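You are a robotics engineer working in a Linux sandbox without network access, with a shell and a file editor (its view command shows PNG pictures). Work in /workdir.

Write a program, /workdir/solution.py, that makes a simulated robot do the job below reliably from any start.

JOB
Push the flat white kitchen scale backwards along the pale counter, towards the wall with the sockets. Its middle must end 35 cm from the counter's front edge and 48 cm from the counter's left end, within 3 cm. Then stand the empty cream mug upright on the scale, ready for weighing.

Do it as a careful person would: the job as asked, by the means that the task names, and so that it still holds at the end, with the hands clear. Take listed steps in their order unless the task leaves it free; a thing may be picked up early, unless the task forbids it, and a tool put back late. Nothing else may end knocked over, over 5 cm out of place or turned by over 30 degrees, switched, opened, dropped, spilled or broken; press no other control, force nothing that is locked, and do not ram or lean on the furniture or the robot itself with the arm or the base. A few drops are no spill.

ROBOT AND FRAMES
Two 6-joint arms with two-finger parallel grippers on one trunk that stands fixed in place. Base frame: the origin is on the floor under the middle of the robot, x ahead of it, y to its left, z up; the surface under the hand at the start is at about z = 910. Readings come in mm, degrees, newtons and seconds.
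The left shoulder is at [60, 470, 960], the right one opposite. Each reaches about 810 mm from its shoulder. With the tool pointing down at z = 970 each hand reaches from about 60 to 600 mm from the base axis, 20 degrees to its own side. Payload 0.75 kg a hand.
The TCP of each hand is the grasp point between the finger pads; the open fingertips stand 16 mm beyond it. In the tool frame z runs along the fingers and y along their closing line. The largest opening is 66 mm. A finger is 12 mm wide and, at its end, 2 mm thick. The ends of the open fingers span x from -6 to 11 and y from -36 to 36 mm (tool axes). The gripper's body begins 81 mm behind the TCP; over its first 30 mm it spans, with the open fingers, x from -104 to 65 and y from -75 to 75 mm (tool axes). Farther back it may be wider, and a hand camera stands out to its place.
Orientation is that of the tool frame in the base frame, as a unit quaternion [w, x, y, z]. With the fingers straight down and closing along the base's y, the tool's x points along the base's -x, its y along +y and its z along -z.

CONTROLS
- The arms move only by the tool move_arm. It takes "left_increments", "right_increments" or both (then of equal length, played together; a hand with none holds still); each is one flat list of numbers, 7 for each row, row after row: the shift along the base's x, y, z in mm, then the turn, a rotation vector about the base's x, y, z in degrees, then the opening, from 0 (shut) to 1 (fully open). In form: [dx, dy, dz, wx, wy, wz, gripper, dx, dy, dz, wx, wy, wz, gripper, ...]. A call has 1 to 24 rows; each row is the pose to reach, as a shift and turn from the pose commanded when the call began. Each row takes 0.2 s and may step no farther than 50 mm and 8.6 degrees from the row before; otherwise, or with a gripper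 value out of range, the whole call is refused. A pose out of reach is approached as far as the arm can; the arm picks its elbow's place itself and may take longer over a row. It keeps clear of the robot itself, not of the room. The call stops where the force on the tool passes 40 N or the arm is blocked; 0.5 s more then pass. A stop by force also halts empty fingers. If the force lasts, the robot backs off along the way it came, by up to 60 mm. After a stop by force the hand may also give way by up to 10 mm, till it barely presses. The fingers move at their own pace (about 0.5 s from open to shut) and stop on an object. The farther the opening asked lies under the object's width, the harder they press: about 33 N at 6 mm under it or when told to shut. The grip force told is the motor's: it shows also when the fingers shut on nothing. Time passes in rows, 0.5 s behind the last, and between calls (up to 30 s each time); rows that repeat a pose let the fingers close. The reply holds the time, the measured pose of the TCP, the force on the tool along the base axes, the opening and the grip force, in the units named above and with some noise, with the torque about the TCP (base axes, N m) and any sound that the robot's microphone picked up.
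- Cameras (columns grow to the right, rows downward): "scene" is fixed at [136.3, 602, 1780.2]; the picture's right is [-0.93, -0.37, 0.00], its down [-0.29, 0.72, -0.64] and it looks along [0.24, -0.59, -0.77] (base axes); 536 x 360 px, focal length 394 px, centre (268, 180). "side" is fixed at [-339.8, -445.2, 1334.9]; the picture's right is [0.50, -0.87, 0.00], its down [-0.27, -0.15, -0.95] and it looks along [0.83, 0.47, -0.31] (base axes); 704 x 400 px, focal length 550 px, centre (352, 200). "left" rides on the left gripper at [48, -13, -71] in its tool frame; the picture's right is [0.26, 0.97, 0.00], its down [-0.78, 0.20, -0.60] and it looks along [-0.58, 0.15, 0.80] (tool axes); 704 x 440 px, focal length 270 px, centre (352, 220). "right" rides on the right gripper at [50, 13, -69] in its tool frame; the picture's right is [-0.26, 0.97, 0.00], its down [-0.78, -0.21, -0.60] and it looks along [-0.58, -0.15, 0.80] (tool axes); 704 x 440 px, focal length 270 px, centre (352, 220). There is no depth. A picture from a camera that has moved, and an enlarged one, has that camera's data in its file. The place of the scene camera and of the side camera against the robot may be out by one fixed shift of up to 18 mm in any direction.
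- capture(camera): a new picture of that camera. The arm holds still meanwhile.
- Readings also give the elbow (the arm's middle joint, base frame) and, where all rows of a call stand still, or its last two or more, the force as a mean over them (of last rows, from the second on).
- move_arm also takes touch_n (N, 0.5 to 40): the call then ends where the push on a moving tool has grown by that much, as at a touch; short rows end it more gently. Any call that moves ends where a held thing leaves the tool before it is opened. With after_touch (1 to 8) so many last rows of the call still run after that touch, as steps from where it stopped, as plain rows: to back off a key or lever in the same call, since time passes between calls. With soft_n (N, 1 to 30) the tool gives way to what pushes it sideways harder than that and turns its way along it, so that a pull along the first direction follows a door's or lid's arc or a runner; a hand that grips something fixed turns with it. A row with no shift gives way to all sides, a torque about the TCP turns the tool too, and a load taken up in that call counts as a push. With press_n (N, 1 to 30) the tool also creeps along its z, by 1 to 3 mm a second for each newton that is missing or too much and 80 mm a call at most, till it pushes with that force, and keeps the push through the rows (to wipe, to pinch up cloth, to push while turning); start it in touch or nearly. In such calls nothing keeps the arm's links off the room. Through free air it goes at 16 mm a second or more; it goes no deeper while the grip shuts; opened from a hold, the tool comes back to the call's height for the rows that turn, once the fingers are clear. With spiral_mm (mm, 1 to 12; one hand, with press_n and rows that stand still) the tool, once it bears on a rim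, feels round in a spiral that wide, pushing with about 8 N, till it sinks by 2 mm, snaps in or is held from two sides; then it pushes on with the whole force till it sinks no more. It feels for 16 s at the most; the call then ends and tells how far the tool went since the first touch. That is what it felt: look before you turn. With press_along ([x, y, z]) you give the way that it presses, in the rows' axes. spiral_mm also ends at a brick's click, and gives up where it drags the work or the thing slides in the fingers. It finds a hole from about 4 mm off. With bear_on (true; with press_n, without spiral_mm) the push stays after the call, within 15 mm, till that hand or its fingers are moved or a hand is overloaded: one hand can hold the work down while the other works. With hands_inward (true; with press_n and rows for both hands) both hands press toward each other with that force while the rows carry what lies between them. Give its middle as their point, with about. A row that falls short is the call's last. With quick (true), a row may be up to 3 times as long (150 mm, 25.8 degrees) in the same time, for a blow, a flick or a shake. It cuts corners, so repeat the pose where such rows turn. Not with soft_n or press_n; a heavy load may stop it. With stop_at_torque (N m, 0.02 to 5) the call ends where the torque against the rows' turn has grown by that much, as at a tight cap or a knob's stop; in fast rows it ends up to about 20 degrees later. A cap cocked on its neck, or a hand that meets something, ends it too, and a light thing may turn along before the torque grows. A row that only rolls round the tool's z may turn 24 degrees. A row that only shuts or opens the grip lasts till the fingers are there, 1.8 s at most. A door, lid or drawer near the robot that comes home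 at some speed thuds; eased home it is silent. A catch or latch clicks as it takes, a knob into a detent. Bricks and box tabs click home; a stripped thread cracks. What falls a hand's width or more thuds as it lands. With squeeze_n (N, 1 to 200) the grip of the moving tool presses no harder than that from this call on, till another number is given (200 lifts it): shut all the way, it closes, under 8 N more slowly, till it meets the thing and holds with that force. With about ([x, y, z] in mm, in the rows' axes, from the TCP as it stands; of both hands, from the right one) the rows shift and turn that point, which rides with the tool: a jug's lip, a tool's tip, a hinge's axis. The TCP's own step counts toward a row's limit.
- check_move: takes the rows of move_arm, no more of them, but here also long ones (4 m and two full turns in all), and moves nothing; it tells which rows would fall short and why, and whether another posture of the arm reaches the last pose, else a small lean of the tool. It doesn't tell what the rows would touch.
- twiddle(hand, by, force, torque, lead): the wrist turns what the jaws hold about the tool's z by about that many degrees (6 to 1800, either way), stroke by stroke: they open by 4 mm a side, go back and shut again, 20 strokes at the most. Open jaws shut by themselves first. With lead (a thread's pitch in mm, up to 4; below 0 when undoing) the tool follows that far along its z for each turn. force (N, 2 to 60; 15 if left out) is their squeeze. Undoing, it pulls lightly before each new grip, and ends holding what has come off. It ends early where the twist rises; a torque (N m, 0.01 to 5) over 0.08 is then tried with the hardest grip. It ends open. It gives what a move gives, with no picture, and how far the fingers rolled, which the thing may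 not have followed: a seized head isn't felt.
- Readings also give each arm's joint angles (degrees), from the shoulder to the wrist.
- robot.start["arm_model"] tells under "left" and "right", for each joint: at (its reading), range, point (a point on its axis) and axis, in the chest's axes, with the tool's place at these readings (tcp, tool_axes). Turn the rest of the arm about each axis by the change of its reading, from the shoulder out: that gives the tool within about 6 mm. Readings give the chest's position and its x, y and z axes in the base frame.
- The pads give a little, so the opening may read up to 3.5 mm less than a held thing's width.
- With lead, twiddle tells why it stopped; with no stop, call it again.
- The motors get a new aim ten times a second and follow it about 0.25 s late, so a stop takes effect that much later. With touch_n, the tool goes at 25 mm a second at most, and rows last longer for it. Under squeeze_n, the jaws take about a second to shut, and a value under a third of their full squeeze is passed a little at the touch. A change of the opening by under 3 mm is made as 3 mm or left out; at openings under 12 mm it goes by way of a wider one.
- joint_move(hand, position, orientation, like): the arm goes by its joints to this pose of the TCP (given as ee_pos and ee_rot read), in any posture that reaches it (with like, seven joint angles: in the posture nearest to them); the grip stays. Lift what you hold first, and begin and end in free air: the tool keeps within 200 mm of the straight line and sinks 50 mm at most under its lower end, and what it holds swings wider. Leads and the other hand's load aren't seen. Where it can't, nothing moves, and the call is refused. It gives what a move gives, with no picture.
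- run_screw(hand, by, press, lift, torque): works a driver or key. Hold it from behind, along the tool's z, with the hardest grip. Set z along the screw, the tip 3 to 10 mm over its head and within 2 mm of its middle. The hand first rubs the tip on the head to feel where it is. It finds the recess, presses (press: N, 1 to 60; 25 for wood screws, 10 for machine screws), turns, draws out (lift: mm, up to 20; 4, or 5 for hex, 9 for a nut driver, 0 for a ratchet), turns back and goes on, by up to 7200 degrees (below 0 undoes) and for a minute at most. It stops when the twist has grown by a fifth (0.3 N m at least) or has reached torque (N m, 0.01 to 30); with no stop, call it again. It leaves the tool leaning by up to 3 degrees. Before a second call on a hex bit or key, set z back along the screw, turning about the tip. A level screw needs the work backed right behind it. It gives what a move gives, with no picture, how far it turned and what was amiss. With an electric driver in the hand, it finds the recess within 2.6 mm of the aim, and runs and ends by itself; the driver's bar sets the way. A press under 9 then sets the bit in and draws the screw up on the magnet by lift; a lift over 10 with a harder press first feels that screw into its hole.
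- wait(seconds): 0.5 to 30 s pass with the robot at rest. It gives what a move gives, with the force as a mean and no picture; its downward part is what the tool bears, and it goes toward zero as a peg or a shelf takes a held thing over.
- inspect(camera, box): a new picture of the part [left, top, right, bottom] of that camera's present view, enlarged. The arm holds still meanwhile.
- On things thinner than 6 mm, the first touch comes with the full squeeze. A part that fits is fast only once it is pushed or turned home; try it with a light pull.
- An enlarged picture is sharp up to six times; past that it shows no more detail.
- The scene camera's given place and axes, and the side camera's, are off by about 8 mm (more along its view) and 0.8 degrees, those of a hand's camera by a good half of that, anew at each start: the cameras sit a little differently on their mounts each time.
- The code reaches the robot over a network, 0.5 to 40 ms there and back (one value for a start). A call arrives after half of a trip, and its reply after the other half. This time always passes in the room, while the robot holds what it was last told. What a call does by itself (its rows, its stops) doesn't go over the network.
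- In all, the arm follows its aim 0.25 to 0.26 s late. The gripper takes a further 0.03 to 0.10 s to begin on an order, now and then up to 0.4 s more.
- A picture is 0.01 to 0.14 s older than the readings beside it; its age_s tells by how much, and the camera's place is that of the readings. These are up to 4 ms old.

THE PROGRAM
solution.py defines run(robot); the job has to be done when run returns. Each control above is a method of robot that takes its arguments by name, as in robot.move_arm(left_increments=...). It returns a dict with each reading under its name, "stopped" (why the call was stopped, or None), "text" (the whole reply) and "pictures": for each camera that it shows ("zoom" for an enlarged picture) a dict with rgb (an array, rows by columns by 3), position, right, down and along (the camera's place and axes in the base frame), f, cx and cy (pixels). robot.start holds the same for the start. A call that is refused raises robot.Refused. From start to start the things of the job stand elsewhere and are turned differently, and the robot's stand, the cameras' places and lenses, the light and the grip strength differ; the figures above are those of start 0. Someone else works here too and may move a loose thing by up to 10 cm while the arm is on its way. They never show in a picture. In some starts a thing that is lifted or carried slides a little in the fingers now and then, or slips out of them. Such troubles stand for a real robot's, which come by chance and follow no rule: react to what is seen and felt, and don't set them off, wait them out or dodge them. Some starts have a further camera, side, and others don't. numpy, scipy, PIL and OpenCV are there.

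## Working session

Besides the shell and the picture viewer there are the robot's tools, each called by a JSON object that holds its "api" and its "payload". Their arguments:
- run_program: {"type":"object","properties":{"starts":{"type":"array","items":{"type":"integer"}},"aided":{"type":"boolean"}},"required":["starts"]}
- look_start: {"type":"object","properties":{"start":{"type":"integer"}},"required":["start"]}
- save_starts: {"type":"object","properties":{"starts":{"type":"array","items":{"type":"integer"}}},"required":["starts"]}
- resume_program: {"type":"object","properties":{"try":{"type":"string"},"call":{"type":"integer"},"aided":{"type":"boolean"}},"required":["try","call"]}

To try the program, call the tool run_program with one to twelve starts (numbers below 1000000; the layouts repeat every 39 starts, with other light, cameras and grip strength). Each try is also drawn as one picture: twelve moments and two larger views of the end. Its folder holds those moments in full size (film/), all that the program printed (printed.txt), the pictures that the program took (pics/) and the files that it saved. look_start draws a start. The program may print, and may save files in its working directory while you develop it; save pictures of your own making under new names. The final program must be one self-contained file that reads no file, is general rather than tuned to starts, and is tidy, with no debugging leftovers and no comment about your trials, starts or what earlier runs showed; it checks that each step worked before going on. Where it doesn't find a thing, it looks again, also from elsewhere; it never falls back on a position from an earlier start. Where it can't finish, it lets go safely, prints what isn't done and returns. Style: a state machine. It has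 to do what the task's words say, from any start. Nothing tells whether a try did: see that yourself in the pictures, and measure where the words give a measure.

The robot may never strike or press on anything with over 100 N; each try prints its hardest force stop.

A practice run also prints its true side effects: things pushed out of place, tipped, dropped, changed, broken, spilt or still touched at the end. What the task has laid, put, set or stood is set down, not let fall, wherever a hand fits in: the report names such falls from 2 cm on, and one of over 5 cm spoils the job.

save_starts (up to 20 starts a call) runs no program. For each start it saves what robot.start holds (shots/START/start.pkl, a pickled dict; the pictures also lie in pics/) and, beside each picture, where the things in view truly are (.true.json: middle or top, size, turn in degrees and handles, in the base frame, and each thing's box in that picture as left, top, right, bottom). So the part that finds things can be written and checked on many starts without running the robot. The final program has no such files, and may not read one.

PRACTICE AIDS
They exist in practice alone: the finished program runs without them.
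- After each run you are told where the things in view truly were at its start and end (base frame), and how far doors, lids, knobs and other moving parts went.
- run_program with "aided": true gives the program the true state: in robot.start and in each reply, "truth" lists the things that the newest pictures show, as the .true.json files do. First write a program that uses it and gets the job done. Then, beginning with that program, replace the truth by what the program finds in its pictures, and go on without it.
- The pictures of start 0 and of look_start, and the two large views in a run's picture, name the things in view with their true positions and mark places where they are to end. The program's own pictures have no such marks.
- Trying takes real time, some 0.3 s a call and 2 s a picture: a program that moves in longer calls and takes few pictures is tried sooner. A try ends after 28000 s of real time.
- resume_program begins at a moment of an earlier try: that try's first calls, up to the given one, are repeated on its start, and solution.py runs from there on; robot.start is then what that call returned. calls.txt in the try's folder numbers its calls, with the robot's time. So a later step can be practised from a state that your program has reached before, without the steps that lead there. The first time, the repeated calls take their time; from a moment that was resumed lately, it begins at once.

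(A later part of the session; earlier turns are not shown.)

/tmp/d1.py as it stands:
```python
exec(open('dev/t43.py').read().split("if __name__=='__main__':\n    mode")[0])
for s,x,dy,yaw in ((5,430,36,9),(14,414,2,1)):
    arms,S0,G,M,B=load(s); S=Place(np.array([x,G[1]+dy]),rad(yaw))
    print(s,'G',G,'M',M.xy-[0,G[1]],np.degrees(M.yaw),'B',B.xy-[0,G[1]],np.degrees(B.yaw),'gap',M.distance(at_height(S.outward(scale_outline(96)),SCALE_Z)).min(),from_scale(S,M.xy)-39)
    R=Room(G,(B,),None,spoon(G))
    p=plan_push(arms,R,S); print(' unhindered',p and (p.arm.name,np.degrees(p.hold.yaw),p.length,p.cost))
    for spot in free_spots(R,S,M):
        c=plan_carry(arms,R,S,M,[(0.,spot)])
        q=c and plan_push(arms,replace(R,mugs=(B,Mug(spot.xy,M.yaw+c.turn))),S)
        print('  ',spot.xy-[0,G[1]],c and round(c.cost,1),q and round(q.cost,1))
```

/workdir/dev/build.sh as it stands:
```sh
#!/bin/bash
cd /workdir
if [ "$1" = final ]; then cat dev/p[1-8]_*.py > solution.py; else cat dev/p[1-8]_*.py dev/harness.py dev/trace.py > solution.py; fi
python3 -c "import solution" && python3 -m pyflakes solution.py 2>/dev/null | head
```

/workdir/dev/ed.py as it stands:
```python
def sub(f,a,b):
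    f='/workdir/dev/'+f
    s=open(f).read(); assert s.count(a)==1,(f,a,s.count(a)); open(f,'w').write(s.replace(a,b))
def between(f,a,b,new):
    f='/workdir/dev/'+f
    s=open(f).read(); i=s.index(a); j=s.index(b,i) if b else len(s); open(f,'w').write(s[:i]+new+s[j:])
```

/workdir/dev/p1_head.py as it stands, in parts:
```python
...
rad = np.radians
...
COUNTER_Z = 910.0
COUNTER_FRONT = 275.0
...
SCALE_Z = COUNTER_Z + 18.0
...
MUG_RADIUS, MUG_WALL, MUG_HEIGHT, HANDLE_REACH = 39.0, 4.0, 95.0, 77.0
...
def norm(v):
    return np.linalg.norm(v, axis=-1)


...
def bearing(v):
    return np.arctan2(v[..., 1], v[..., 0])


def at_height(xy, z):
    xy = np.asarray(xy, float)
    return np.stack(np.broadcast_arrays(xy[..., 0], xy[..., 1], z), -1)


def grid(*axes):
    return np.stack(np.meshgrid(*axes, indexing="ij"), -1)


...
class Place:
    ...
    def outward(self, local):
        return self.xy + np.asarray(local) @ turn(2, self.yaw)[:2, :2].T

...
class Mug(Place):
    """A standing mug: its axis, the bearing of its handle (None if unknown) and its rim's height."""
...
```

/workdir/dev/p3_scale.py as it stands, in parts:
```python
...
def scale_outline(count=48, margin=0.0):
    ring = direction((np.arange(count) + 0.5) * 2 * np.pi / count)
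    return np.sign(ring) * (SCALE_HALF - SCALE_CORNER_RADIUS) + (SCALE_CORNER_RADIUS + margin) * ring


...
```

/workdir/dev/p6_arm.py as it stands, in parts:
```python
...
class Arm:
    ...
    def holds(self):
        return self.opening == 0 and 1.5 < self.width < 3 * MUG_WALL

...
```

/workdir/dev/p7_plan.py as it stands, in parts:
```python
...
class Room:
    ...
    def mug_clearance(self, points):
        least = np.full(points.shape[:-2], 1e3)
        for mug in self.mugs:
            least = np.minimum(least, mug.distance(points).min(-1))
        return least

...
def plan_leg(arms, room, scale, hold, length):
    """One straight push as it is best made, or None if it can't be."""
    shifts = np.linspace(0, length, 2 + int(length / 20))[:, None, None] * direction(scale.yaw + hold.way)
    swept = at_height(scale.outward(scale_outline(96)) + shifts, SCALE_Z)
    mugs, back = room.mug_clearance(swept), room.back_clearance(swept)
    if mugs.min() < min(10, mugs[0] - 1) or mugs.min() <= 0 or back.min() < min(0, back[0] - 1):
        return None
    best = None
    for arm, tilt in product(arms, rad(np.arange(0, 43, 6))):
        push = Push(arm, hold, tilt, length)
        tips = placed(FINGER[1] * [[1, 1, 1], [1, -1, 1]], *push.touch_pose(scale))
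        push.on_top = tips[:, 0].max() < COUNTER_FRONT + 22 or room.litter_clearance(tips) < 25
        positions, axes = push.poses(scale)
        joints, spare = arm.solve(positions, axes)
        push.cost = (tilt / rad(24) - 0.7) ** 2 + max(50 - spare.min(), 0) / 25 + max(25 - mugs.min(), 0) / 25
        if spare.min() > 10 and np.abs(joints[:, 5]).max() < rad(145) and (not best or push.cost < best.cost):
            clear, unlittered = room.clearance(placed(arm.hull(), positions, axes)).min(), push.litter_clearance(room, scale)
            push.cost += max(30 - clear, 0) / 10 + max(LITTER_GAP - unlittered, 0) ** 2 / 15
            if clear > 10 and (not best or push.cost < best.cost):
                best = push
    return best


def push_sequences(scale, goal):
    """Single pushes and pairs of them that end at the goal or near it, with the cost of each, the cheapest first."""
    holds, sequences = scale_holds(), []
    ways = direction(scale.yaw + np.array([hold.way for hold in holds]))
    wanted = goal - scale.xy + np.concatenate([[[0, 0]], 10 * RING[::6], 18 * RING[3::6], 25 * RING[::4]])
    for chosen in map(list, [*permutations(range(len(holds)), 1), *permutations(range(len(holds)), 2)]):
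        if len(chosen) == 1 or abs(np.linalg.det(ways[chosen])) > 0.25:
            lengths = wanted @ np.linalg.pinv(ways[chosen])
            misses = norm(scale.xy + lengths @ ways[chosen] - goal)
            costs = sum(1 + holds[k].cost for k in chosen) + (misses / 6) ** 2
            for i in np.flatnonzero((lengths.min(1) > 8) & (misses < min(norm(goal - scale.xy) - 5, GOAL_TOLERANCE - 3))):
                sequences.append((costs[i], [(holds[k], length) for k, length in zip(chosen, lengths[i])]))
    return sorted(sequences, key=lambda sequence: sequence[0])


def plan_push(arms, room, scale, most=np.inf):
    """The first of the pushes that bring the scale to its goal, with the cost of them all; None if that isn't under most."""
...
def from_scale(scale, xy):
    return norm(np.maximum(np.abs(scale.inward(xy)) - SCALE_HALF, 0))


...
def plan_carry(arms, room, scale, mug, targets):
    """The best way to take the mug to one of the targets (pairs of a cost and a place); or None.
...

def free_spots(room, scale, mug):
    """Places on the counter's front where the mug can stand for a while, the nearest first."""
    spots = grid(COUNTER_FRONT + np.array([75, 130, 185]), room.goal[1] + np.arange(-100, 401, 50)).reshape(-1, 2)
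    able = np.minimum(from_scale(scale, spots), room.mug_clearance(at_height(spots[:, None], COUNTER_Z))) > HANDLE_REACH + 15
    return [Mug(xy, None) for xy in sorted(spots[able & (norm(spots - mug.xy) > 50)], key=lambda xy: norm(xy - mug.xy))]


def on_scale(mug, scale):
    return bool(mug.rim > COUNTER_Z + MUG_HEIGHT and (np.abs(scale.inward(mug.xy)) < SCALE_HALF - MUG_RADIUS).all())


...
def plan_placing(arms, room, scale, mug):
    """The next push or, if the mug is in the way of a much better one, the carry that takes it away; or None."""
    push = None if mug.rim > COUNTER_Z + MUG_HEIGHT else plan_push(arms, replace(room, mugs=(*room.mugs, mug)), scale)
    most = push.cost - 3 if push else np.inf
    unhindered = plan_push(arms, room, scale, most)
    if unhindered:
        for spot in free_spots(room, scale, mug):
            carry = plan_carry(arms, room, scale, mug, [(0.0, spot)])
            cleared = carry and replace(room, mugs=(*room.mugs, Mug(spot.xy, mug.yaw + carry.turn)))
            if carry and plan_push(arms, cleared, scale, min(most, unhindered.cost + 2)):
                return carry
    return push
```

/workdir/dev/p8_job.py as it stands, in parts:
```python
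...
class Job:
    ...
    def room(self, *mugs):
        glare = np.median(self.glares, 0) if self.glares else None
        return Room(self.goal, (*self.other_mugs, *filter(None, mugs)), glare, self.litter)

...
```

```bash
cd /workdir; cat > /tmp/e4.py <<'EOF'
import sys; sys.path.insert(0,'dev')
from ed import *
between('p7_plan.py','def free_spots(','def on_scale(',
'''def free_spots(room, scale, mug):
    """Places on the counter's front where the mug can stand for a while, the near and roomy ones first."""
    spots = grid(COUNTER_FRONT + np.array([70, 125, 180]), room.goal[1] + np.arange(-150, 401, 50)).reshape(-1, 2)
    gaps, ways = np.minimum(from_scale(scale, spots), room.mug_clearance(at_height(spots[:, None], COUNTER_Z))), norm(spots - mug.xy)
    order = np.argsort(ways + 5 * np.maximum(HANDLE_REACH + 15 - gaps, 0))
    return [Mug(spots[k], None) for k in order if gaps[k] > MUG_RADIUS + 22 and ways[k] > 40]


''')
sub('p7_plan.py','''    swept = at_height(scale.outward(scale_outline(96)) + shifts, SCALE_Z)
''','''    outline = np.linspace(scale_outline(16), np.roll(scale_outline(16), 1, 0), 9).reshape(-1, 2)
    swept = at_height(scale.outward(outline) + shifts, SCALE_Z)
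''')
between('p7_plan.py','        for spot in free_spots(room, scale, mug):\n            carry','    return push\n',
'''        for spot in free_spots(room, scale, mug):
            turned_away = replace(room, mugs=(*room.mugs, Mug(spot.xy, bearing(spot.xy - scale.xy))))
            carry = (plan_leg(arms, turned_away, scale, unhindered.hold, unhindered.length)
                     and plan_carry(arms, room, scale, mug, [(0.0, spot)]))
            cleared = carry and replace(room, mugs=(*room.mugs, Mug(spot.xy, mug.yaw + carry.turn)))
            if carry and plan_push(arms, cleared, scale, min(most, unhindered.cost + 2)):
                return carry
''')
EOF
python3 /tmp/e4.py; OMP_NUM_THREADS=1 python3 /tmp/d1.py;  (OMP_NUM_THREADS=1 timeout 540 python3 dev/t43.py scale 4 2 > /tmp/mc_s2.txt 2>&1 &) ; OMP_NUM_THREADS=1 timeout 500 python3 dev/t43.py scale 4 3 > /tmp/mc_s3.txt 2>&1; grep -v '^ok' /tmp/mc_s[23].txt; wc -l /tmp/mc_s[23].txt
```

```text
5 G [ 627. -130.] M [324.1 190.7] 7.0 B [430. 296.] 90.0 gap 45.97687309988751 45.33995836928423
 unhindered ('right', np.float64(-29.999999999999996), np.float64(130.25397255837487), np.float64(2.088970475018037))
   [400. 200.] 0.0 4.3
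   [345. 400.] None None
   [345. 350.] None None
   [ 400. -150.] 0.7 2.1
   [ 455. -150.] 0.7 2.1
   [ 345. -150.] 0.7 2.1
14 G [627.  70.] M [362. 133.] -180.0 B [430. 281.] 90.0 gap 23.25940830138164 7.887573200226001
 unhindered ('left', np.float64(0.0), np.float64(200.05205349925325), np.float64(2.092891066074371))
   [345. 200.] 0.0 2.1
   [400. 150.] 0.0 2.2
   [455. 150.] 0.0 2.3
   [345. 400.] 0.0 2.1
   [345. 350.] 0.1 2.1
   [ 400. -150.] 3.1 2.1
   [ 345. -150.] 1.8 2.1
   [ 455. -150.] 5.6 2.1
/tmp/mc_s2.txt:BAD 6 G-130 S[ 533. -108.]-6  r66t18L72 NONE =77 57s  MISS[39.5 66.2]
/tmp/mc_s3.txt:BAD 6 G-130 S[ 479. -151.]-1  r60t18L142 NONE =71 48s  MISS[33.4 62.5]
/tmp/mc_s3.txt:BAD 17 G70 S[589. -77.]5  NONE =86 41s  MISS[37.6 77.3]
/tmp/mc_s3.txt:BAD 17 G70 S[627. -33.]-1  r66t36L24 NONE =25 11s  MISS[-9.8 23.4]
/tmp/mc_s3.txt:TOTAL 3 80
  49 /tmp/mc_s2.txt
  81 /tmp/mc_s3.txt
 130 total
```

```bash
cd /workdir; cat > /tmp/e5.py <<'EOF'
import sys; sys.path.insert(0,'dev')
from ed import *
sub('p7_plan.py','''            costs = sum(1 + holds[k].cost for k in chosen) + (misses / 6) ** 2
''','''            steepness = max(abs(holds[chosen[-1]].way) - rad(38), 0) / rad(6)
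            costs = sum(1 + holds[k].cost for k in chosen) + (misses / 6) ** 2 + min(steepness, 2) ** 2 * lengths[:, -1] / 130
''')
sub('p7_plan.py','''with the cost of each, the cheapest first."""''','''with the cost of each, the cheapest first.

    A long last push that goes far sideways leaves no way to correct it."""''')
EOF
python3 /tmp/e5.py; dev/build.sh; grep -v '^ok' /tmp/mc_s2.txt
```

```text
BAD 6 G-130 S[ 533. -108.]-6  r66t18L72 NONE =77 57s  MISS[39.5 66.2]
```

{"api": "run_program", "payload": {"starts": [39,42,43,50,52,56,41,44,47,48,58,51], "aided": true}}

```text
start 39: the program ran to its end; ended at 179 s after 127 calls; force stops 0; side effects: none; picture: runs/014_start39/film.png
truly, at the start (base frame, mm): kitchen scale middle [484.0, -253.0, 919.0], turned -90.0 degrees; tea counter worktop top [579.0, -450.0, 910.0], turned -90.0 degrees; mug middle [342.0, -63.0, 957.0], turned -89.0 degrees; kitchen scale tare button middle [398.0, -308.0, 929.0], slid to -0.0 (shut 0.0, open 2.0); teaspoon middle [370.0, -500.0, 917.0], turned 90.0 degrees; mug middle [491.0, 218.0, 957.0], turned 90.0 degrees; electric cooking pot heat dial middle [553.0, -510.0, 962.0], turned to 210.0 degrees (shut 210.0, open 0.0); kettle switch middle [573.0, 83.0, 948.0], turned to 0.0 degrees (shut 0.0, open 14.0); dial middle [380.0, -670.0, 958.0], turned to 0.0 degrees (shut 0.0, open 355.0); kitchen timer middle [380.0, -670.0, 927.0], turned -90.0 degrees; top tea counter drawer middle [516.0, -12.0, 787.0], slid to 0.0 (shut 0.0, open 475.0); kettle lid middle [670.0, 135.0, 1125.0], turned to -0.0 degrees (shut 0.0, open 82.0); electric cooking pot lid middle [683.0, -510.0, 1125.0], turned -90.0 degrees; kettle middle [670.0, 107.0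, 1024.0], turned -90.0 degrees; electric cooking pot middle [683.0, -510.0, 1005.0], turned -90.0 degrees; kettle base middle [670.0, 138.0, 921.0], turned -90.0 degrees
truly, at the end (base frame, mm): kitchen scale middle [625.0, -184.0, 919.0], turned -93.0 degrees; tea counter worktop top [579.0, -450.0, 910.0], turned -90.0 degrees; mug middle [653.0, -197.0, 975.0], turned -35.0 degrees; teaspoon middle [370.0, -500.0, 917.0], turned 90.0 degrees; dial middle [380.0, -670.0, 958.0], turned to 0.0 degrees (shut 0.0, open 355.0); kitchen timer middle [380.0, -670.0, 927.0], turned -90.0 degrees; electric cooking pot heat dial middle [553.0, -510.0, 962.0], turned to 210.0 degrees (shut 210.0, open 0.0); mug middle [491.0, 218.0, 957.0], turned 90.0 degrees; electric cooking pot lid middle [683.0, -510.0, 1125.0], turned -90.0 degrees; kitchen scale tare button middle [536.0, -235.0, 929.0], slid to -0.0 (shut 0.0, open 2.0); electric cooking pot middle [683.0, -510.0, 1005.0], turned -90.0 degrees
truly, parts that move: kitchen scale tare button slides from 0 (shut) to 2 (open) mm: -0 at the start, -0 to -0 on the way, -0 at the end; electric cooking pot heat dial turns from 210 (shut) to 0 (open) degrees: 210 at the start, 210 to 210 on the way, 210 at the end; kettle switch turns from 0 (shut) to 14 (open) degrees: 0 at the start, 0 to 0 on the way, 0 at the end; dial turns from 0 (shut) to 355 (open) degrees: 0 at the start, 0 to 0 on the way, 0 at the end; top tea counter drawer slides from 0 (shut) to 475 (open) mm: 0 at the start, 0 to 0 on the way, 0 at the end; kettle lid turns from 0 (shut) to 82 (open) degrees: -0 at the start, -0 to -0 on the way, -0 at the end
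push: the scale isn't before the fingers
Done.

start 42: the program ran to its end; ended at 258 s after 167 calls; force stops 0; side effects: none; picture: runs/014_start42/film.png
truly, at the start (base frame, mm): kitchen scale middle [398.0, -190.0, 919.0], turned -90.0 degrees; tea counter worktop top [579.0, -400.0, 910.0], turned -90.0 degrees; mug middle [320.0, 24.0, 957.0], turned -24.0 degrees; kitchen scale tare button middle [312.0, -245.0, 929.0], slid to -0.0 (shut 0.0, open 2.0); teaspoon middle [370.0, -450.0, 917.0], turned 90.0 degrees; mug middle [430.0, 233.0, 957.0], turned 90.0 degrees; electric cooking pot heat dial middle [553.0, -460.0, 962.0], turned to 210.0 degrees (shut 210.0, open 0.0); kettle switch middle [573.0, 133.0, 948.0], turned to 0.0 degrees (shut 0.0, open 14.0); dial middle [380.0, -620.0, 958.0], turned to 0.0 degrees (shut 0.0, open 355.0); top tea counter drawer middle [516.0, 38.0, 787.0], slid to 0.0 (shut 0.0, open 475.0); kitchen timer middle [380.0, -620.0, 927.0], turned -90.0 degrees; electric cooking pot lid middle [683.0, -460.0, 1125.0], turned -90.0 degrees; kettle lid middle [671.0, 185.0, 1125.0], turned to -0.0 degrees (shut 0.0, open 82.0); kettle middle [670.0, 157.0, 1024.0], turned -90.0 degrees; electric cooking pot middle [683.0, -460.0, 1005.0], turned -90.0 degrees
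truly, at the end (base frame, mm): kitchen scale middle [625.0, -129.0, 919.0], turned -92.0 degrees; tea counter worktop top [579.0, -400.0, 910.0], turned -90.0 degrees; mug middle [642.0, -129.0, 975.0], turned -23.0 degrees; dial middle [380.0, -620.0, 958.0], turned to 0.0 degrees (shut 0.0, open 355.0); teaspoon middle [370.0, -450.0, 917.0], turned 90.0 degrees; kitchen timer middle [380.0, -620.0, 927.0], turned -90.0 degrees; electric cooking pot heat dial middle [553.0, -460.0, 962.0], turned to 210.0 degrees (shut 210.0, open 0.0); mug middle [430.0, 233.0, 957.0], turned 90.0 degrees; electric cooking pot lid middle [683.0, -460.0, 1125.0], turned -90.0 degrees; electric cooking pot middle [683.0, -460.0, 1005.0], turned -90.0 degrees
truly, parts that move: kitchen scale tare button slides from 0 (shut) to 2 (open) mm: -0 at the start, -0 to -0 on the way, -0 at the end; electric cooking pot heat dial turns from 210 (shut) to 0 (open) degrees: 210 at the start, 210 to 210 on the way, 210 at the end; kettle switch turns from 0 (shut) to 14 (open) degrees: 0 at the start, 0 to 0 on the way, 0 at the end; dial turns from 0 (shut) to 355 (open) degrees: 0 at the start, 0 to 0 on the way, 0 at the end; top tea counter drawer slides from 0 (shut) to 475 (open) mm: 0 at the start, 0 to 0 on the way, 0 at the end; kettle lid turns from 0 (shut) to 82 (open) degrees: -0 at the start, -0 to -0 on the way, -0 at the end; second tea counter drawer slides from 0 (shut) to 475 (open) mm: 0 at the start, 0 to 0 on the way, 0 at the end
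find_mug: the cream mug isn't to be seen standing
find_mug: the cream mug isn't to be seen standing
Done.

start 43: the program ran to its end; ended at 198 s after 128 calls; force stops 0; side effects: none; picture: runs/014_start43/film.png
truly, at the start (base frame, mm): kitchen scale middle [462.0, -140.0, 919.0], turned -90.0 degrees; tea counter worktop top [579.0, -400.0, 910.0], turned -90.0 degrees; mug middle [343.0, 129.0, 957.0], turned -138.0 degrees; kitchen scale tare button middle [376.0, -195.0, 929.0], slid to -0.0 (shut 0.0, open 2.0); mug middle [383.0, 268.0, 957.0], turned 90.0 degrees; teaspoon middle [370.0, -450.0, 917.0], turned 90.0 degrees; kettle switch middle [573.0, 133.0, 948.0], turned to 0.0 degrees (shut 0.0, open 14.0); top tea counter drawer middle [516.0, 38.0, 787.0], slid to 0.0 (shut 0.0, open 475.0); kettle lid middle [671.0, 185.0, 1125.0], turned to -0.0 degrees (shut 0.0, open 82.0); electric cooking pot heat dial middle [553.0, -460.0, 962.0], turned to 210.0 degrees (shut 210.0, open 0.0); kettle middle [670.0, 157.0, 1024.0], turned -90.0 degrees; kettle base middle [670.0, 188.0, 921.0], turned -90.0 degrees
truly, at the end (base frame, mm): kitchen scale middle [624.0, -121.0, 919.0], turned -88.0 degrees; tea counter worktop top [579.0, -400.0, 910.0], turned -90.0 degrees; mug middle [615.0, -122.0, 975.0], turned -170.0 degrees; dial middle [380.0, -620.0, 958.0], turned to 0.0 degrees (shut 0.0, open 355.0); teaspoon middle [370.0, -450.0, 917.0], turned 90.0 degrees; kitchen timer middle [380.0, -620.0, 927.0], turned -90.0 degrees; mug middle [383.0, 268.0, 957.0], turned 90.0 degrees; electric cooking pot heat dial middle [553.0, -460.0, 962.0], turned to 210.0 degrees (shut 210.0, open 0.0); electric cooking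 pot lid middle [683.0, -460.0, 1125.0], turned -90.0 degrees; electric cooking pot middle [683.0, -460.0, 1005.0], turned -90.0 degrees
truly, parts that move: kitchen scale tare button slides from 0 (shut) to 2 (open) mm: -0 at the start, -0 to -0 on the way, -0 at the end; kettle switch turns from 0 (shut) to 14 (open) degrees: 0 at the start, 0 to 0 on the way, 0 at the end; top tea counter drawer slides from 0 (shut) to 475 (open) mm: 0 at the start, 0 to 0 on the way, 0 at the end; kettle lid turns from 0 (shut) to 82 (open) degrees: -0 at the start, -0 to -0 on the way, -0 at the end; electric cooking pot heat dial turns from 210 (shut) to 0 (open) degrees: 210 at the start, 210 to 210 on the way, 210 at the end; dial turns from 0 (shut) to 355 (open) degrees: 0 at the start, 0 to 0 on the way, 0 at the end; second tea counter drawer slides from 0 (shut) to 475 (open) mm: 0 at the start, 0 to 0 on the way, 0 at the end
feel_height: the scale isn't before the fingers
Done.

start 50: the program ran to its end; ended at 170 s after 112 calls; force stops 0; side effects: none; picture: runs/014_start50/film.png
truly, at the start (base frame, mm): kitchen scale middle [467.0, -107.0, 919.0], turned -90.0 degrees; tea counter worktop top [579.0, -400.0, 910.0], turned -90.0 degrees; mug middle [320.0, 87.0, 957.0], turned 166.0 degrees; kitchen scale tare button middle [381.0, -162.0, 929.0], slid to -0.0 (shut 0.0, open 2.0); teaspoon middle [370.0, -450.0, 917.0], turned 90.0 degrees; mug middle [509.0, 268.0, 957.0], turned 90.0 degrees; kettle switch middle [573.0, 133.0, 948.0], turned to 0.0 degrees (shut 0.0, open 14.0); electric cooking pot heat dial middle [553.0, -460.0, 962.0], turned to 210.0 degrees (shut 210.0, open 0.0); kettle lid middle [671.0, 185.0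, 1125.0], turned to -0.0 degrees (shut 0.0, open 82.0); top tea counter drawer middle [516.0, 38.0, 787.0], slid to 0.0 (shut 0.0, open 475.0); kettle middle [670.0, 157.0, 1024.0], turned -90.0 degrees; kettle base middle [670.0, 188.0, 921.0], turned -90.0 degrees
truly, at the end (base frame, mm): kitchen scale middle [626.0, -127.0, 919.0], turned -91.0 degrees; tea counter worktop top [579.0, -400.0, 910.0], turned -90.0 degrees; mug middle [638.0, -123.0, 975.0], turned 89.0 degrees; teaspoon middle [370.0, -450.0, 917.0], turned 90.0 degrees; dial middle [380.0, -620.0, 958.0], turned to 0.0 degrees (shut 0.0, open 355.0); kitchen timer middle [380.0, -620.0, 927.0], turned -90.0 degrees; electric cooking pot heat dial middle [553.0, -460.0, 962.0], turned to 210.0 degrees (shut 210.0, open 0.0); mug middle [509.0, 268.0, 957.0], turned 90.0 degrees; electric cooking pot lid middle [683.0, -460.0, 1125.0], turned -90.0 degrees; electric cooking pot middle [683.0, -460.0, 1005.0], turned -90.0 degrees
truly, parts that move: kitchen scale tare button slides from 0 (shut) to 2 (open) mm: -0 at the start, -0 to -0 on the way, -0 at the end; kettle switch turns from 0 (shut) to 14 (open) degrees: 0 at the start, 0 to 0 on the way, 0 at the end; electric cooking pot heat dial turns from 210 (shut) to 0 (open) degrees: 210 at the start, 210 to 210 on the way, 210 at the end; kettle lid turns from 0 (shut) to 82 (open) degrees: -0 at the start, -0 to -0 on the way, -0 at the end; top tea counter drawer slides from 0 (shut) to 475 (open) mm: 0 at the start, 0 to 0 on the way, 0 at the end; dial turns from 0 (shut) to 355 (open) degrees: 0 at the start, 0 to 0 on the way, 0 at the end; second tea counter drawer slides from 0 (shut) to 475 (open) mm: 0 at the start, 0 to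 0 on the way, 0 at the end
Done.

start 52: the program ran to its end; ended at 360 s after 230 calls; force stops 0; side effects: none; picture: runs/014_start52/film.png
truly, at the start (base frame, mm): kitchen scale middle [439.0, -67.0, 919.0], turned -90.0 degrees; tea counter worktop top [579.0, -400.0, 910.0], turned -90.0 degrees; mug middle [438.0, 90.0, 957.0], turned -165.0 degrees; kitchen scale tare button middle [353.0, -122.0, 929.0], slid to -0.0 (shut 0.0, open 2.0); mug middle [521.0, 268.0, 957.0], turned 90.0 degrees; kettle switch middle [573.0, 133.0, 948.0], turned to 0.0 degrees (shut 0.0, open 14.0); teaspoon middle [370.0, -450.0, 917.0], turned 90.0 degrees; top tea counter drawer middle [516.0, 38.0, 787.0], slid to 0.0 (shut 0.0, open 475.0); kettle lid middle [671.0, 185.0, 1125.0], turned to -0.0 degrees (shut 0.0, open 82.0); kettle middle [670.0, 157.0, 1024.0], turned -90.0 degrees; kettle base middle [670.0, 188.0, 921.0], turned -90.0 degrees
truly, at the end (base frame, mm): kitchen scale middle [629.0, -122.0, 919.0], turned -91.0 degrees; tea counter worktop top [579.0, -400.0, 910.0], turned -90.0 degrees; mug middle [621.0, -131.0, 975.0], turned -159.0 degrees; teaspoon middle [370.0, -450.0, 917.0], turned 90.0 degrees; dial middle [380.0, -620.0, 958.0], turned to 0.0 degrees (shut 0.0, open 355.0); kitchen timer middle [380.0, -620.0, 927.0], turned -90.0 degrees; electric cooking pot heat dial middle [553.0, -460.0, 962.0], turned to 210.0 degrees (shut 210.0, open 0.0); mug middle [521.0, 268.0, 957.0], turned 90.0 degrees; electric cooking pot lid middle [683.0, -460.0, 1125.0], turned -90.0 degrees; electric cooking pot middle [683.0, -460.0, 1005.0], turned -90.0 degrees
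truly, parts that move: kitchen scale tare button slides from 0 (shut) to 2 (open) mm: -0 at the start, -0 to -0 on the way, -0 at the end; kettle switch turns from 0 (shut) to 14 (open) degrees: 0 at the start, 0 to 0 on the way, 0 at the end; top tea counter drawer slides from 0 (shut) to 475 (open) mm: 0 at the start, 0 to 0 on the way, 0 at the end; kettle lid turns from 0 (shut) to 82 (open) degrees: -0 at the start, -0 to -0 on the way, -0 at the end; dial turns from 0 (shut) to 355 (open) degrees: 0 at the start, 0 to 0 on the way, 0 at the end; electric cooking pot heat dial turns from 210 (shut) to 0 (open) degrees: 210 at the start, 210 to 210 on the way, 210 at the end; second tea counter drawer slides from 0 (shut) to 475 (open) mm: 0 at the start, 0 to 0 on the way, 0 at the end
Done.

start 56: the program ran to its end; ended at 166 s after 101 calls; force stops 0; side effects: none; picture: runs/014_start56/film.png
truly, at the start (base frame, mm): kitchen scale middle [559.0, 47.0, 919.0], turned -90.0 degrees; tea counter worktop top [579.0, -200.0, 910.0], turned -90.0 degrees; mug middle [318.0, 221.0, 957.0], turned -30.0 degrees; induction plate heat dial middle [429.0, -760.0, 947.0], turned to 210.0 degrees (shut 210.0, open 0.0); dial middle [380.0, -420.0, 958.0], turned to 0.0 degrees (shut 0.0, open 355.0); induction plate middle [605.0, -680.0, 942.0], turned -90.0 degrees; kitchen timer middle [380.0, -420.0, 927.0], turned -90.0 degrees; kettle switch middle [573.0, 333.0, 948.0], turned to 0.0 degrees (shut 0.0, open 14.0); mug middle [478.0, 468.0, 957.0], turned 90.0 degrees; top tea counter drawer middle [516.0, 238.0, 787.0], slid to 0.0 (shut 0.0, open 475.0); kettle lid middle [671.0, 385.0, 1125.0], turned to -0.0 degrees (shut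 0.0, open 82.0); kettle middle [670.0, 357.0, 1024.0], turned -90.0 degrees
truly, at the end (base frame, mm): kitchen scale middle [620.0, 65.0, 919.0], turned -91.0 degrees; tea counter worktop top [579.0, -200.0, 910.0], turned -90.0 degrees; mug middle [648.0, 50.0, 975.0], turned -68.0 degrees; dial middle [380.0, -420.0, 958.0], turned to 0.0 degrees (shut 0.0, open 355.0); kitchen timer middle [380.0, -420.0, 927.0], turned -90.0 degrees; mug middle [478.0, 468.0, 957.0], turned 90.0 degrees; teaspoon middle [370.0, -250.0, 917.0], turned 90.0 degrees; induction plate heat dial middle [429.0, -760.0, 947.0], turned to 210.0 degrees (shut 210.0, open 0.0); kettle switch middle [573.0, 333.0, 948.0], turned to 0.0 degrees (shut 0.0, open 14.0); electric cooking pot heat dial middle [553.0, -260.0, 962.0], turned to 210.0 degrees (shut 210.0, open 0.0); kettle lid middle [671.0, 385.0, 1125.0], turned to -0.0 degrees (shut 0.0, open 82.0); induction plate middle [605.0, -680.0, 942.0], turned -90.0 degrees
truly, parts that move: induction plate heat dial turns from 210 (shut) to 0 (open) degrees: 210 at the start, 210 to 210 on the way, 210 at the end; dial turns from 0 (shut) to 355 (open) degrees: 0 at the start, 0 to 0 on the way, 0 at the end; kettle switch turns from 0 (shut) to 14 (open) degrees: 0 at the start, 0 to 0 on the way, 0 at the end; top tea counter drawer slides from 0 (shut) to 475 (open) mm: 0 at the start, 0 to 0 on the way, 0 at the end; kettle lid turns from 0 (shut) to 82 (open) degrees: -0 at the start, -0 to -0 on the way, -0 at the end; electric cooking pot heat dial turns from 210 (shut) to 0 (open) degrees: 210 at the start, 210 to 210 on the way, 210 at the end; kitchen scale tare button slides from 0 (shut) to 2 (open) mm: -0 at the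 start, -0 to -0 on the way, -0 at the end; second tea counter drawer slides from 0 (shut) to 475 (open) mm: 0 at the start, 0 to 0 on the way, 0 at the end
shove: the scale isn't before the fingers
Done.

start 41: the program ran to its end; ended at 232 s after 151 calls; force stops 0; side effects: none; picture: runs/014_start41/film.png
truly, at the start (base frame, mm): kitchen scale middle [416.0, -60.0, 919.0], turned -90.0 degrees; tea counter worktop top [579.0, -400.0, 910.0], turned -90.0 degrees; mug middle [431.0, 131.0, 957.0], turned -21.0 degrees; kitchen scale tare button middle [330.0, -115.0, 929.0], slid to -0.0 (shut 0.0, open 2.0); mug middle [481.0, 268.0, 957.0], turned 90.0 degrees; teaspoon middle [370.0, -450.0, 917.0], turned 90.0 degrees; kettle switch middle [573.0, 133.0, 948.0], turned to 0.0 degrees (shut 0.0, open 14.0); top tea counter drawer middle [516.0, 38.0, 787.0], slid to 0.0 (shut 0.0, open 475.0); kettle lid middle [670.0, 185.0, 1125.0], turned to -0.0 degrees (shut 0.0, open 82.0); electric cooking pot heat dial middle [553.0, -460.0, 962.0], turned to 210.0 degrees (shut 210.0, open 0.0); kettle middle [670.0, 157.0, 1024.0], turned -90.0 degrees; kettle base middle [670.0, 188.0, 921.0], turned -90.0 degrees
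truly, at the end (base frame, mm): kitchen scale middle [627.0, -123.0, 919.0], turned -90.0 degrees; tea counter worktop top [579.0, -400.0, 910.0], turned -90.0 degrees; mug middle [649.0, -126.0, 975.0], turned -9.0 degrees; dial middle [380.0, -620.0, 958.0], turned to 0.0 degrees (shut 0.0, open 355.0); teaspoon middle [370.0, -450.0, 917.0], turned 90.0 degrees; kitchen timer middle [380.0, -620.0, 927.0], turned -90.0 degrees; electric cooking pot heat dial middle [553.0, -460.0, 962.0], turned to 210.0 degrees (shut 210.0, open 0.0); mug middle [481.0, 268.0, 957.0], turned 90.0 degrees; electric cooking pot lid middle [683.0, -460.0, 1125.0], turned -90.0 degrees; electric cooking pot middle [683.0, -460.0, 1005.0], turned -90.0 degrees
truly, parts that move: kitchen scale tare button slides from 0 (shut) to 2 (open) mm: -0 at the start, -0 to -0 on the way, -0 at the end; kettle switch turns from 0 (shut) to 14 (open) degrees: 0 at the start, 0 to 0 on the way, 0 at the end; top tea counter drawer slides from 0 (shut) to 475 (open) mm: 0 at the start, 0 to 0 on the way, 0 at the end; kettle lid turns from 0 (shut) to 82 (open) degrees: -0 at the start, -0 to -0 on the way, -0 at the end; electric cooking pot heat dial turns from 210 (shut) to 0 (open) degrees: 210 at the start, 210 to 210 on the way, 210 at the end; dial turns from 0 (shut) to 355 (open) degrees: 0 at the start, 0 to 0 on the way, 0 at the end; wall cupboard light button slides from 0 (shut) to 2 (open) mm: -0 at the start, -0 to -0 on the way, -0 at the end; second tea counter drawer slides from 0 (shut) to 475 (open) mm: 0 at the start, 0 to 0 on the way, 0 at the end
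Done.

start 44: the program ran to its end; ended at 238 s after 145 calls; force stops 0; side effects: none; picture: runs/014_start44/film.png
truly, at the start (base frame, mm): kitchen scale middle [370.0, -165.0, 919.0], turned -90.0 degrees; tea counter worktop top [579.0, -400.0, 910.0], turned -90.0 degrees; mug middle [343.0, 63.0, 957.0], turned 7.0 degrees; kitchen scale tare button middle [284.0, -220.0, 929.0], slid to -0.0 (shut 0.0, open 2.0); mug middle [430.0, 185.0, 957.0], turned 90.0 degrees; teaspoon middle [370.0, -450.0, 917.0], turned 90.0 degrees; kettle switch middle [573.0, 133.0, 948.0], turned to 0.0 degrees (shut 0.0, open 14.0); top tea counter drawer middle [516.0, 38.0, 787.0], slid to 0.0 (shut 0.0, open 475.0); electric cooking pot heat dial middle [553.0, -460.0, 962.0], turned to 210.0 degrees (shut 210.0, open 0.0); kettle lid middle [671.0, 185.0, 1125.0], turned to -0.0 degrees (shut 0.0, open 82.0); kettle middle [670.0, 157.0, 1024.0], turned -90.0 degrees; kettle base middle [670.0, 188.0, 921.0], turned -90.0 degrees
truly, at the end (base frame, mm): kitchen scale middle [624.0, -131.0, 919.0], turned -96.0 degrees; tea counter worktop top [579.0, -400.0, 910.0], turned -90.0 degrees; mug middle [642.0, -133.0, 975.0], turned 1.0 degrees; dial middle [380.0, -620.0, 958.0], turned to 0.0 degrees (shut 0.0, open 355.0); teaspoon middle [370.0, -450.0, 917.0], turned 90.0 degrees; kitchen timer middle [380.0, -620.0, 927.0], turned -90.0 degrees; electric cooking pot heat dial middle [553.0, -460.0, 962.0], turned to 210.0 degrees (shut 210.0, open 0.0); mug middle [430.0, 185.0, 957.0], turned 90.0 degrees; electric cooking pot lid middle [683.0, -460.0, 1125.0], turned -90.0 degrees; electric cooking pot middle [683.0, -460.0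, 1005.0], turned -90.0 degrees
truly, parts that move: kitchen scale tare button slides from 0 (shut) to 2 (open) mm: -0 at the start, -0 to -0 on the way, -0 at the end; kettle switch turns from 0 (shut) to 14 (open) degrees: 0 at the start, 0 to 0 on the way, 0 at the end; top tea counter drawer slides from 0 (shut) to 475 (open) mm: 0 at the start, 0 to 0 on the way, 0 at the end; electric cooking pot heat dial turns from 210 (shut) to 0 (open) degrees: 210 at the start, 210 to 210 on the way, 210 at the end; kettle lid turns from 0 (shut) to 82 (open) degrees: -0 at the start, -0 to -0 on the way, -0 at the end; dial turns from 0 (shut) to 355 (open) degrees: 0 at the start, 0 to 0 on the way, 0 at the end; second tea counter drawer slides from 0 (shut) to 475 (open) mm: 0 at the start, 0 to 0 on the way, 0 at the end
feel_height: the scale isn't before the fingers
Done.

start 47: the program ran to its end; ended at 248 s after 159 calls; force stops 0; side effects: none; picture: runs/014_start47/film.png
truly, at the start (base frame, mm): kitchen scale middle [370.0, -79.0, 919.0], turned -90.0 degrees; tea counter worktop top [579.0, -400.0, 910.0], turned -90.0 degrees; mug middle [474.0, 132.0, 957.0], turned 148.0 degrees; kitchen scale tare button middle [284.0, -134.0, 929.0], slid to -0.0 (shut 0.0, open 2.0); mug middle [430.0, 296.0, 957.0], turned 90.0 degrees; teaspoon middle [370.0, -450.0, 917.0], turned 90.0 degrees; kettle switch middle [573.0, 133.0, 948.0], turned to 0.0 degrees (shut 0.0, open 14.0); electric cooking pot heat dial middle [553.0, -460.0, 962.0], turned to 210.0 degrees (shut 210.0, open 0.0); top tea counter drawer middle [516.0, 38.0, 787.0], slid to 0.0 (shut 0.0, open 475.0); kettle lid middle [671.0, 185.0, 1125.0], turned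 to -0.0 degrees (shut 0.0, open 82.0); kettle middle [670.0, 157.0, 1024.0], turned -90.0 degrees; kettle base middle [670.0, 188.0, 921.0], turned -90.0 degrees
truly, at the end (base frame, mm): kitchen scale middle [626.0, -124.0, 919.0], turned -89.0 degrees; tea counter worktop top [579.0, -400.0, 910.0], turned -90.0 degrees; mug middle [646.0, -120.0, 975.0], turned 97.0 degrees; teaspoon middle [370.0, -450.0, 917.0], turned 90.0 degrees; dial middle [380.0, -620.0, 958.0], turned to 0.0 degrees (shut 0.0, open 355.0); kitchen timer middle [380.0, -620.0, 927.0], turned -90.0 degrees; mug middle [430.0, 296.0, 957.0], turned 90.0 degrees; electric cooking pot heat dial middle [553.0, -460.0, 962.0], turned to 210.0 degrees (shut 210.0, open 0.0); electric cooking pot lid middle [683.0, -460.0, 1125.0], turned -90.0 degrees; electric cooking pot middle [683.0, -460.0, 1005.0], turned -90.0 degrees
truly, parts that move: kitchen scale tare button slides from 0 (shut) to 2 (open) mm: -0 at the start, -0 to -0 on the way, -0 at the end; kettle switch turns from 0 (shut) to 14 (open) degrees: 0 at the start, 0 to 0 on the way, 0 at the end; electric cooking pot heat dial turns from 210 (shut) to 0 (open) degrees: 210 at the start, 210 to 210 on the way, 210 at the end; top tea counter drawer slides from 0 (shut) to 475 (open) mm: 0 at the start, 0 to 0 on the way, 0 at the end; kettle lid turns from 0 (shut) to 82 (open) degrees: -0 at the start, -0 to -0 on the way, -0 at the end; dial turns from 0 (shut) to 355 (open) degrees: 0 at the start, 0 to 0 on the way, 0 at the end; second tea counter drawer slides from 0 (shut) to 475 (open) mm: 0 at the start, 0 to 0 on the way, 0 at the end
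pick_up: the mug isn't where it was
Done.

start 48: the program ran to its end; ended at 238 s after 146 calls; force stops 0; side effects: none; picture: runs/014_start48/film.png
truly, at the start (base frame, mm): kitchen scale middle [408.0, -232.0, 919.0], turned -90.0 degrees; tea counter worktop top [579.0, -450.0, 910.0], turned -90.0 degrees; mug middle [431.0, 40.0, 957.0], turned 31.0 degrees; kitchen scale tare button middle [322.0, -287.0, 929.0], slid to -0.0 (shut 0.0, open 2.0); teaspoon middle [370.0, -500.0, 917.0], turned 90.0 degrees; mug middle [369.0, 218.0, 957.0], turned 90.0 degrees; electric cooking pot heat dial middle [553.0, -510.0, 962.0], turned to 210.0 degrees (shut 210.0, open 0.0); dial middle [380.0, -670.0, 958.0], turned to 0.0 degrees (shut 0.0, open 355.0); kettle lid middle [671.0, 135.0, 1125.0], turned to -0.0 degrees (shut 0.0, open 82.0); electric cooking pot lid middle [683.0, -510.0, 1125.0], turned -90.0 degrees; kitchen timer middle [380.0, -670.0, 927.0], turned -90.0 degrees
truly, at the end (base frame, mm): kitchen scale middle [624.0, -183.0, 919.0], turned -96.0 degrees; tea counter worktop top [579.0, -450.0, 910.0], turned -90.0 degrees; mug middle [660.0, -181.0, 975.0], turned 29.0 degrees; teaspoon middle [370.0, -500.0, 917.0], turned 90.0 degrees; dial middle [380.0, -670.0, 958.0], turned to 0.0 degrees (shut 0.0, open 355.0); kitchen timer middle [380.0, -670.0, 927.0], turned -90.0 degrees; mug middle [369.0, 218.0, 957.0], turned 90.0 degrees; electric cooking pot heat dial middle [553.0, -510.0, 962.0], turned to 210.0 degrees (shut 210.0, open 0.0); electric cooking pot lid middle [683.0, -510.0, 1125.0], turned -90.0 degrees; kitchen scale tare button middle [532.0, -229.0, 929.0], slid to -0.0 (shut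 0.0, open 2.0); electric cooking pot middle [683.0, -510.0, 1005.0], turned -90.0 degrees
truly, parts that move: kitchen scale tare button slides from 0 (shut) to 2 (open) mm: -0 at the start, -0 to -0 on the way, -0 at the end; electric cooking pot heat dial turns from 210 (shut) to 0 (open) degrees: 210 at the start, 210 to 210 on the way, 210 at the end; dial turns from 0 (shut) to 355 (open) degrees: 0 at the start, 0 to 0 on the way, 0 at the end; kettle lid turns from 0 (shut) to 82 (open) degrees: -0 at the start, -0 to -0 on the way, -0 at the end; kettle switch turns from 0 (shut) to 14 (open) degrees: 0 at the start, 0 to 0 on the way, 0 at the end; top tea counter drawer slides from 0 (shut) to 475 (open) mm: 0 at the start, 0 to 0 on the way, 0 at the end; second tea counter drawer slides from 0 (shut) to 475 (open) mm: 0 at the start, 0 to 0 on the way, 0 at the end; left tea counter cupboard door turns from 0 (shut) to 94 (open) degrees: 0 at the start, 0 to 0 on the way, 0 at the end
feel_height: the scale isn't before the fingers
Done.

start 58: the program ran to its end; ended at 178 s after 119 calls; force stops 0; side effects: none; picture: runs/014_start58/film.png
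truly, at the start (base frame, mm): kitchen scale middle [417.0, -313.0, 919.0], turned -90.0 degrees; tea counter worktop top [579.0, -450.0, 910.0], turned -90.0 degrees; mug middle [359.0, -10.0, 957.0], turned 12.0 degrees; kitchen scale tare button middle [331.0, -368.0, 929.0], slid to -0.0 (shut 0.0, open 2.0); teaspoon middle [370.0, -500.0, 917.0], turned 90.0 degrees; electric cooking pot heat dial middle [553.0, -510.0, 962.0], turned to 210.0 degrees (shut 210.0, open 0.0); dial middle [380.0, -670.0, 958.0], turned to 0.0 degrees (shut 0.0, open 355.0); electric cooking pot lid middle [683.0, -510.0, 1125.0], turned -90.0 degrees; mug middle [430.0, 140.0, 957.0], turned 90.0 degrees; kitchen timer middle [380.0, -670.0, 927.0], turned -90.0 degrees; electric cooking pot middle [683.0, -510.0, 1005.0], turned -90.0 degrees
truly, at the end (base frame, mm): kitchen scale middle [627.0, -184.0, 919.0], turned -92.0 degrees; tea counter worktop top [579.0, -450.0, 910.0], turned -90.0 degrees; mug middle [653.0, -197.0, 975.0], turned -6.0 degrees; teaspoon middle [370.0, -500.0, 917.0], turned 90.0 degrees; dial middle [380.0, -670.0, 958.0], turned to 0.0 degrees (shut 0.0, open 355.0); kitchen timer middle [380.0, -670.0, 927.0], turned -90.0 degrees; electric cooking pot heat dial middle [553.0, -510.0, 962.0], turned to 210.0 degrees (shut 210.0, open 0.0); electric cooking pot lid middle [683.0, -510.0, 1125.0], turned -90.0 degrees; kitchen scale tare button middle [539.0, -235.0, 929.0], slid to -0.0 (shut 0.0, open 2.0); mug middle [430.0, 140.0, 957.0], turned 90.0 degrees; electric cooking pot middle [683.0, -510.0, 1005.0], turned -90.0 degrees
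truly, parts that move: kitchen scale tare button slides from 0 (shut) to 2 (open) mm: -0 at the start, -0 to -0 on the way, -0 at the end; electric cooking pot heat dial turns from 210 (shut) to 0 (open) degrees: 210 at the start, 210 to 210 on the way, 210 at the end; dial turns from 0 (shut) to 355 (open) degrees: 0 at the start, 0 to 0 on the way, 0 at the end; kettle switch turns from 0 (shut) to 14 (open) degrees: 0 at the start, 0 to 0 on the way, 0 at the end; top tea counter drawer slides from 0 (shut) to 475 (open) mm: 0 at the start, 0 to 0 on the way, 0 at the end; kettle lid turns from 0 (shut) to 82 (open) degrees: -0 at the start, -0 to -0 on the way, -0 at the end; second tea counter drawer slides from 0 (shut) to 475 (open) mm: 0 at the start, 0 to 0 on the way, 0 at the end
push: the scale isn't before the fingers
Done.

start 51: the program ran to its end; ended at 187 s after 124 calls; force stops 0; side effects: none; picture: runs/014_start51/film.png
truly, at the start (base frame, mm): kitchen scale middle [363.0, -270.0, 919.0], turned -90.0 degrees; tea counter worktop top [579.0, -450.0, 910.0], turned -90.0 degrees; mug middle [336.0, -46.0, 957.0], turned -163.0 degrees; kitchen scale tare button middle [277.0, -325.0, 929.0], slid to -0.0 (shut 0.0, open 2.0); teaspoon middle [370.0, -500.0, 917.0], turned 90.0 degrees; mug middle [382.0, 218.0, 957.0], turned 90.0 degrees; electric cooking pot heat dial middle [553.0, -510.0, 962.0], turned to 210.0 degrees (shut 210.0, open 0.0); dial middle [380.0, -670.0, 958.0], turned to 0.0 degrees (shut 0.0, open 355.0); kitchen timer middle [380.0, -670.0, 927.0], turned -90.0 degrees
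truly, at the end (base frame, mm): kitchen scale middle [630.0, -178.0, 919.0], turned -87.0 degrees; tea counter worktop top [579.0, -450.0, 910.0], turned -90.0 degrees; mug middle [614.0, -183.0, 975.0], turned -170.0 degrees; teaspoon middle [370.0, -500.0, 917.0], turned 90.0 degrees; dial middle [380.0, -670.0, 958.0], turned to 0.0 degrees (shut 0.0, open 355.0); kitchen timer middle [380.0, -670.0, 927.0], turned -90.0 degrees; electric cooking pot heat dial middle [553.0, -510.0, 962.0], turned to 210.0 degrees (shut 210.0, open 0.0); mug middle [382.0, 218.0, 957.0], turned 90.0 degrees; electric cooking pot lid middle [683.0, -510.0, 1125.0], turned -90.0 degrees; kitchen scale tare button middle [547.0, -237.0, 929.0], slid to -0.0 (shut 0.0, open 2.0)
truly, parts that move: kitchen scale tare button slides from 0 (shut) to 2 (open) mm: -0 at the start, -0 to -0 on the way, -0 at the end; electric cooking pot heat dial turns from 210 (shut) to 0 (open) degrees: 210 at the start, 210 to 210 on the way, 210 at the end; dial turns from 0 (shut) to 355 (open) degrees: 0 at the start, 0 to 0 on the way, 0 at the end; kettle switch turns from 0 (shut) to 14 (open) degrees: 0 at the start, 0 to 0 on the way, 0 at the end; kettle lid turns from 0 (shut) to 82 (open) degrees: -0 at the start, -0 to -0 on the way, -0 at the end; top tea counter drawer slides from 0 (shut) to 475 (open) mm: 0 at the start, 0 to 0 on the way, 0 at the end; second tea counter drawer slides from 0 (shut) to 475 (open) mm: 0 at the start, 0 to 0 on the way, 0 at the end; left tea counter cupboard door turns from 0 (shut) to 94 (open) degrees: 0 at the start, 0 to 0 on the way, 0 at the end
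push: the scale isn't before the fingers
Done.
```

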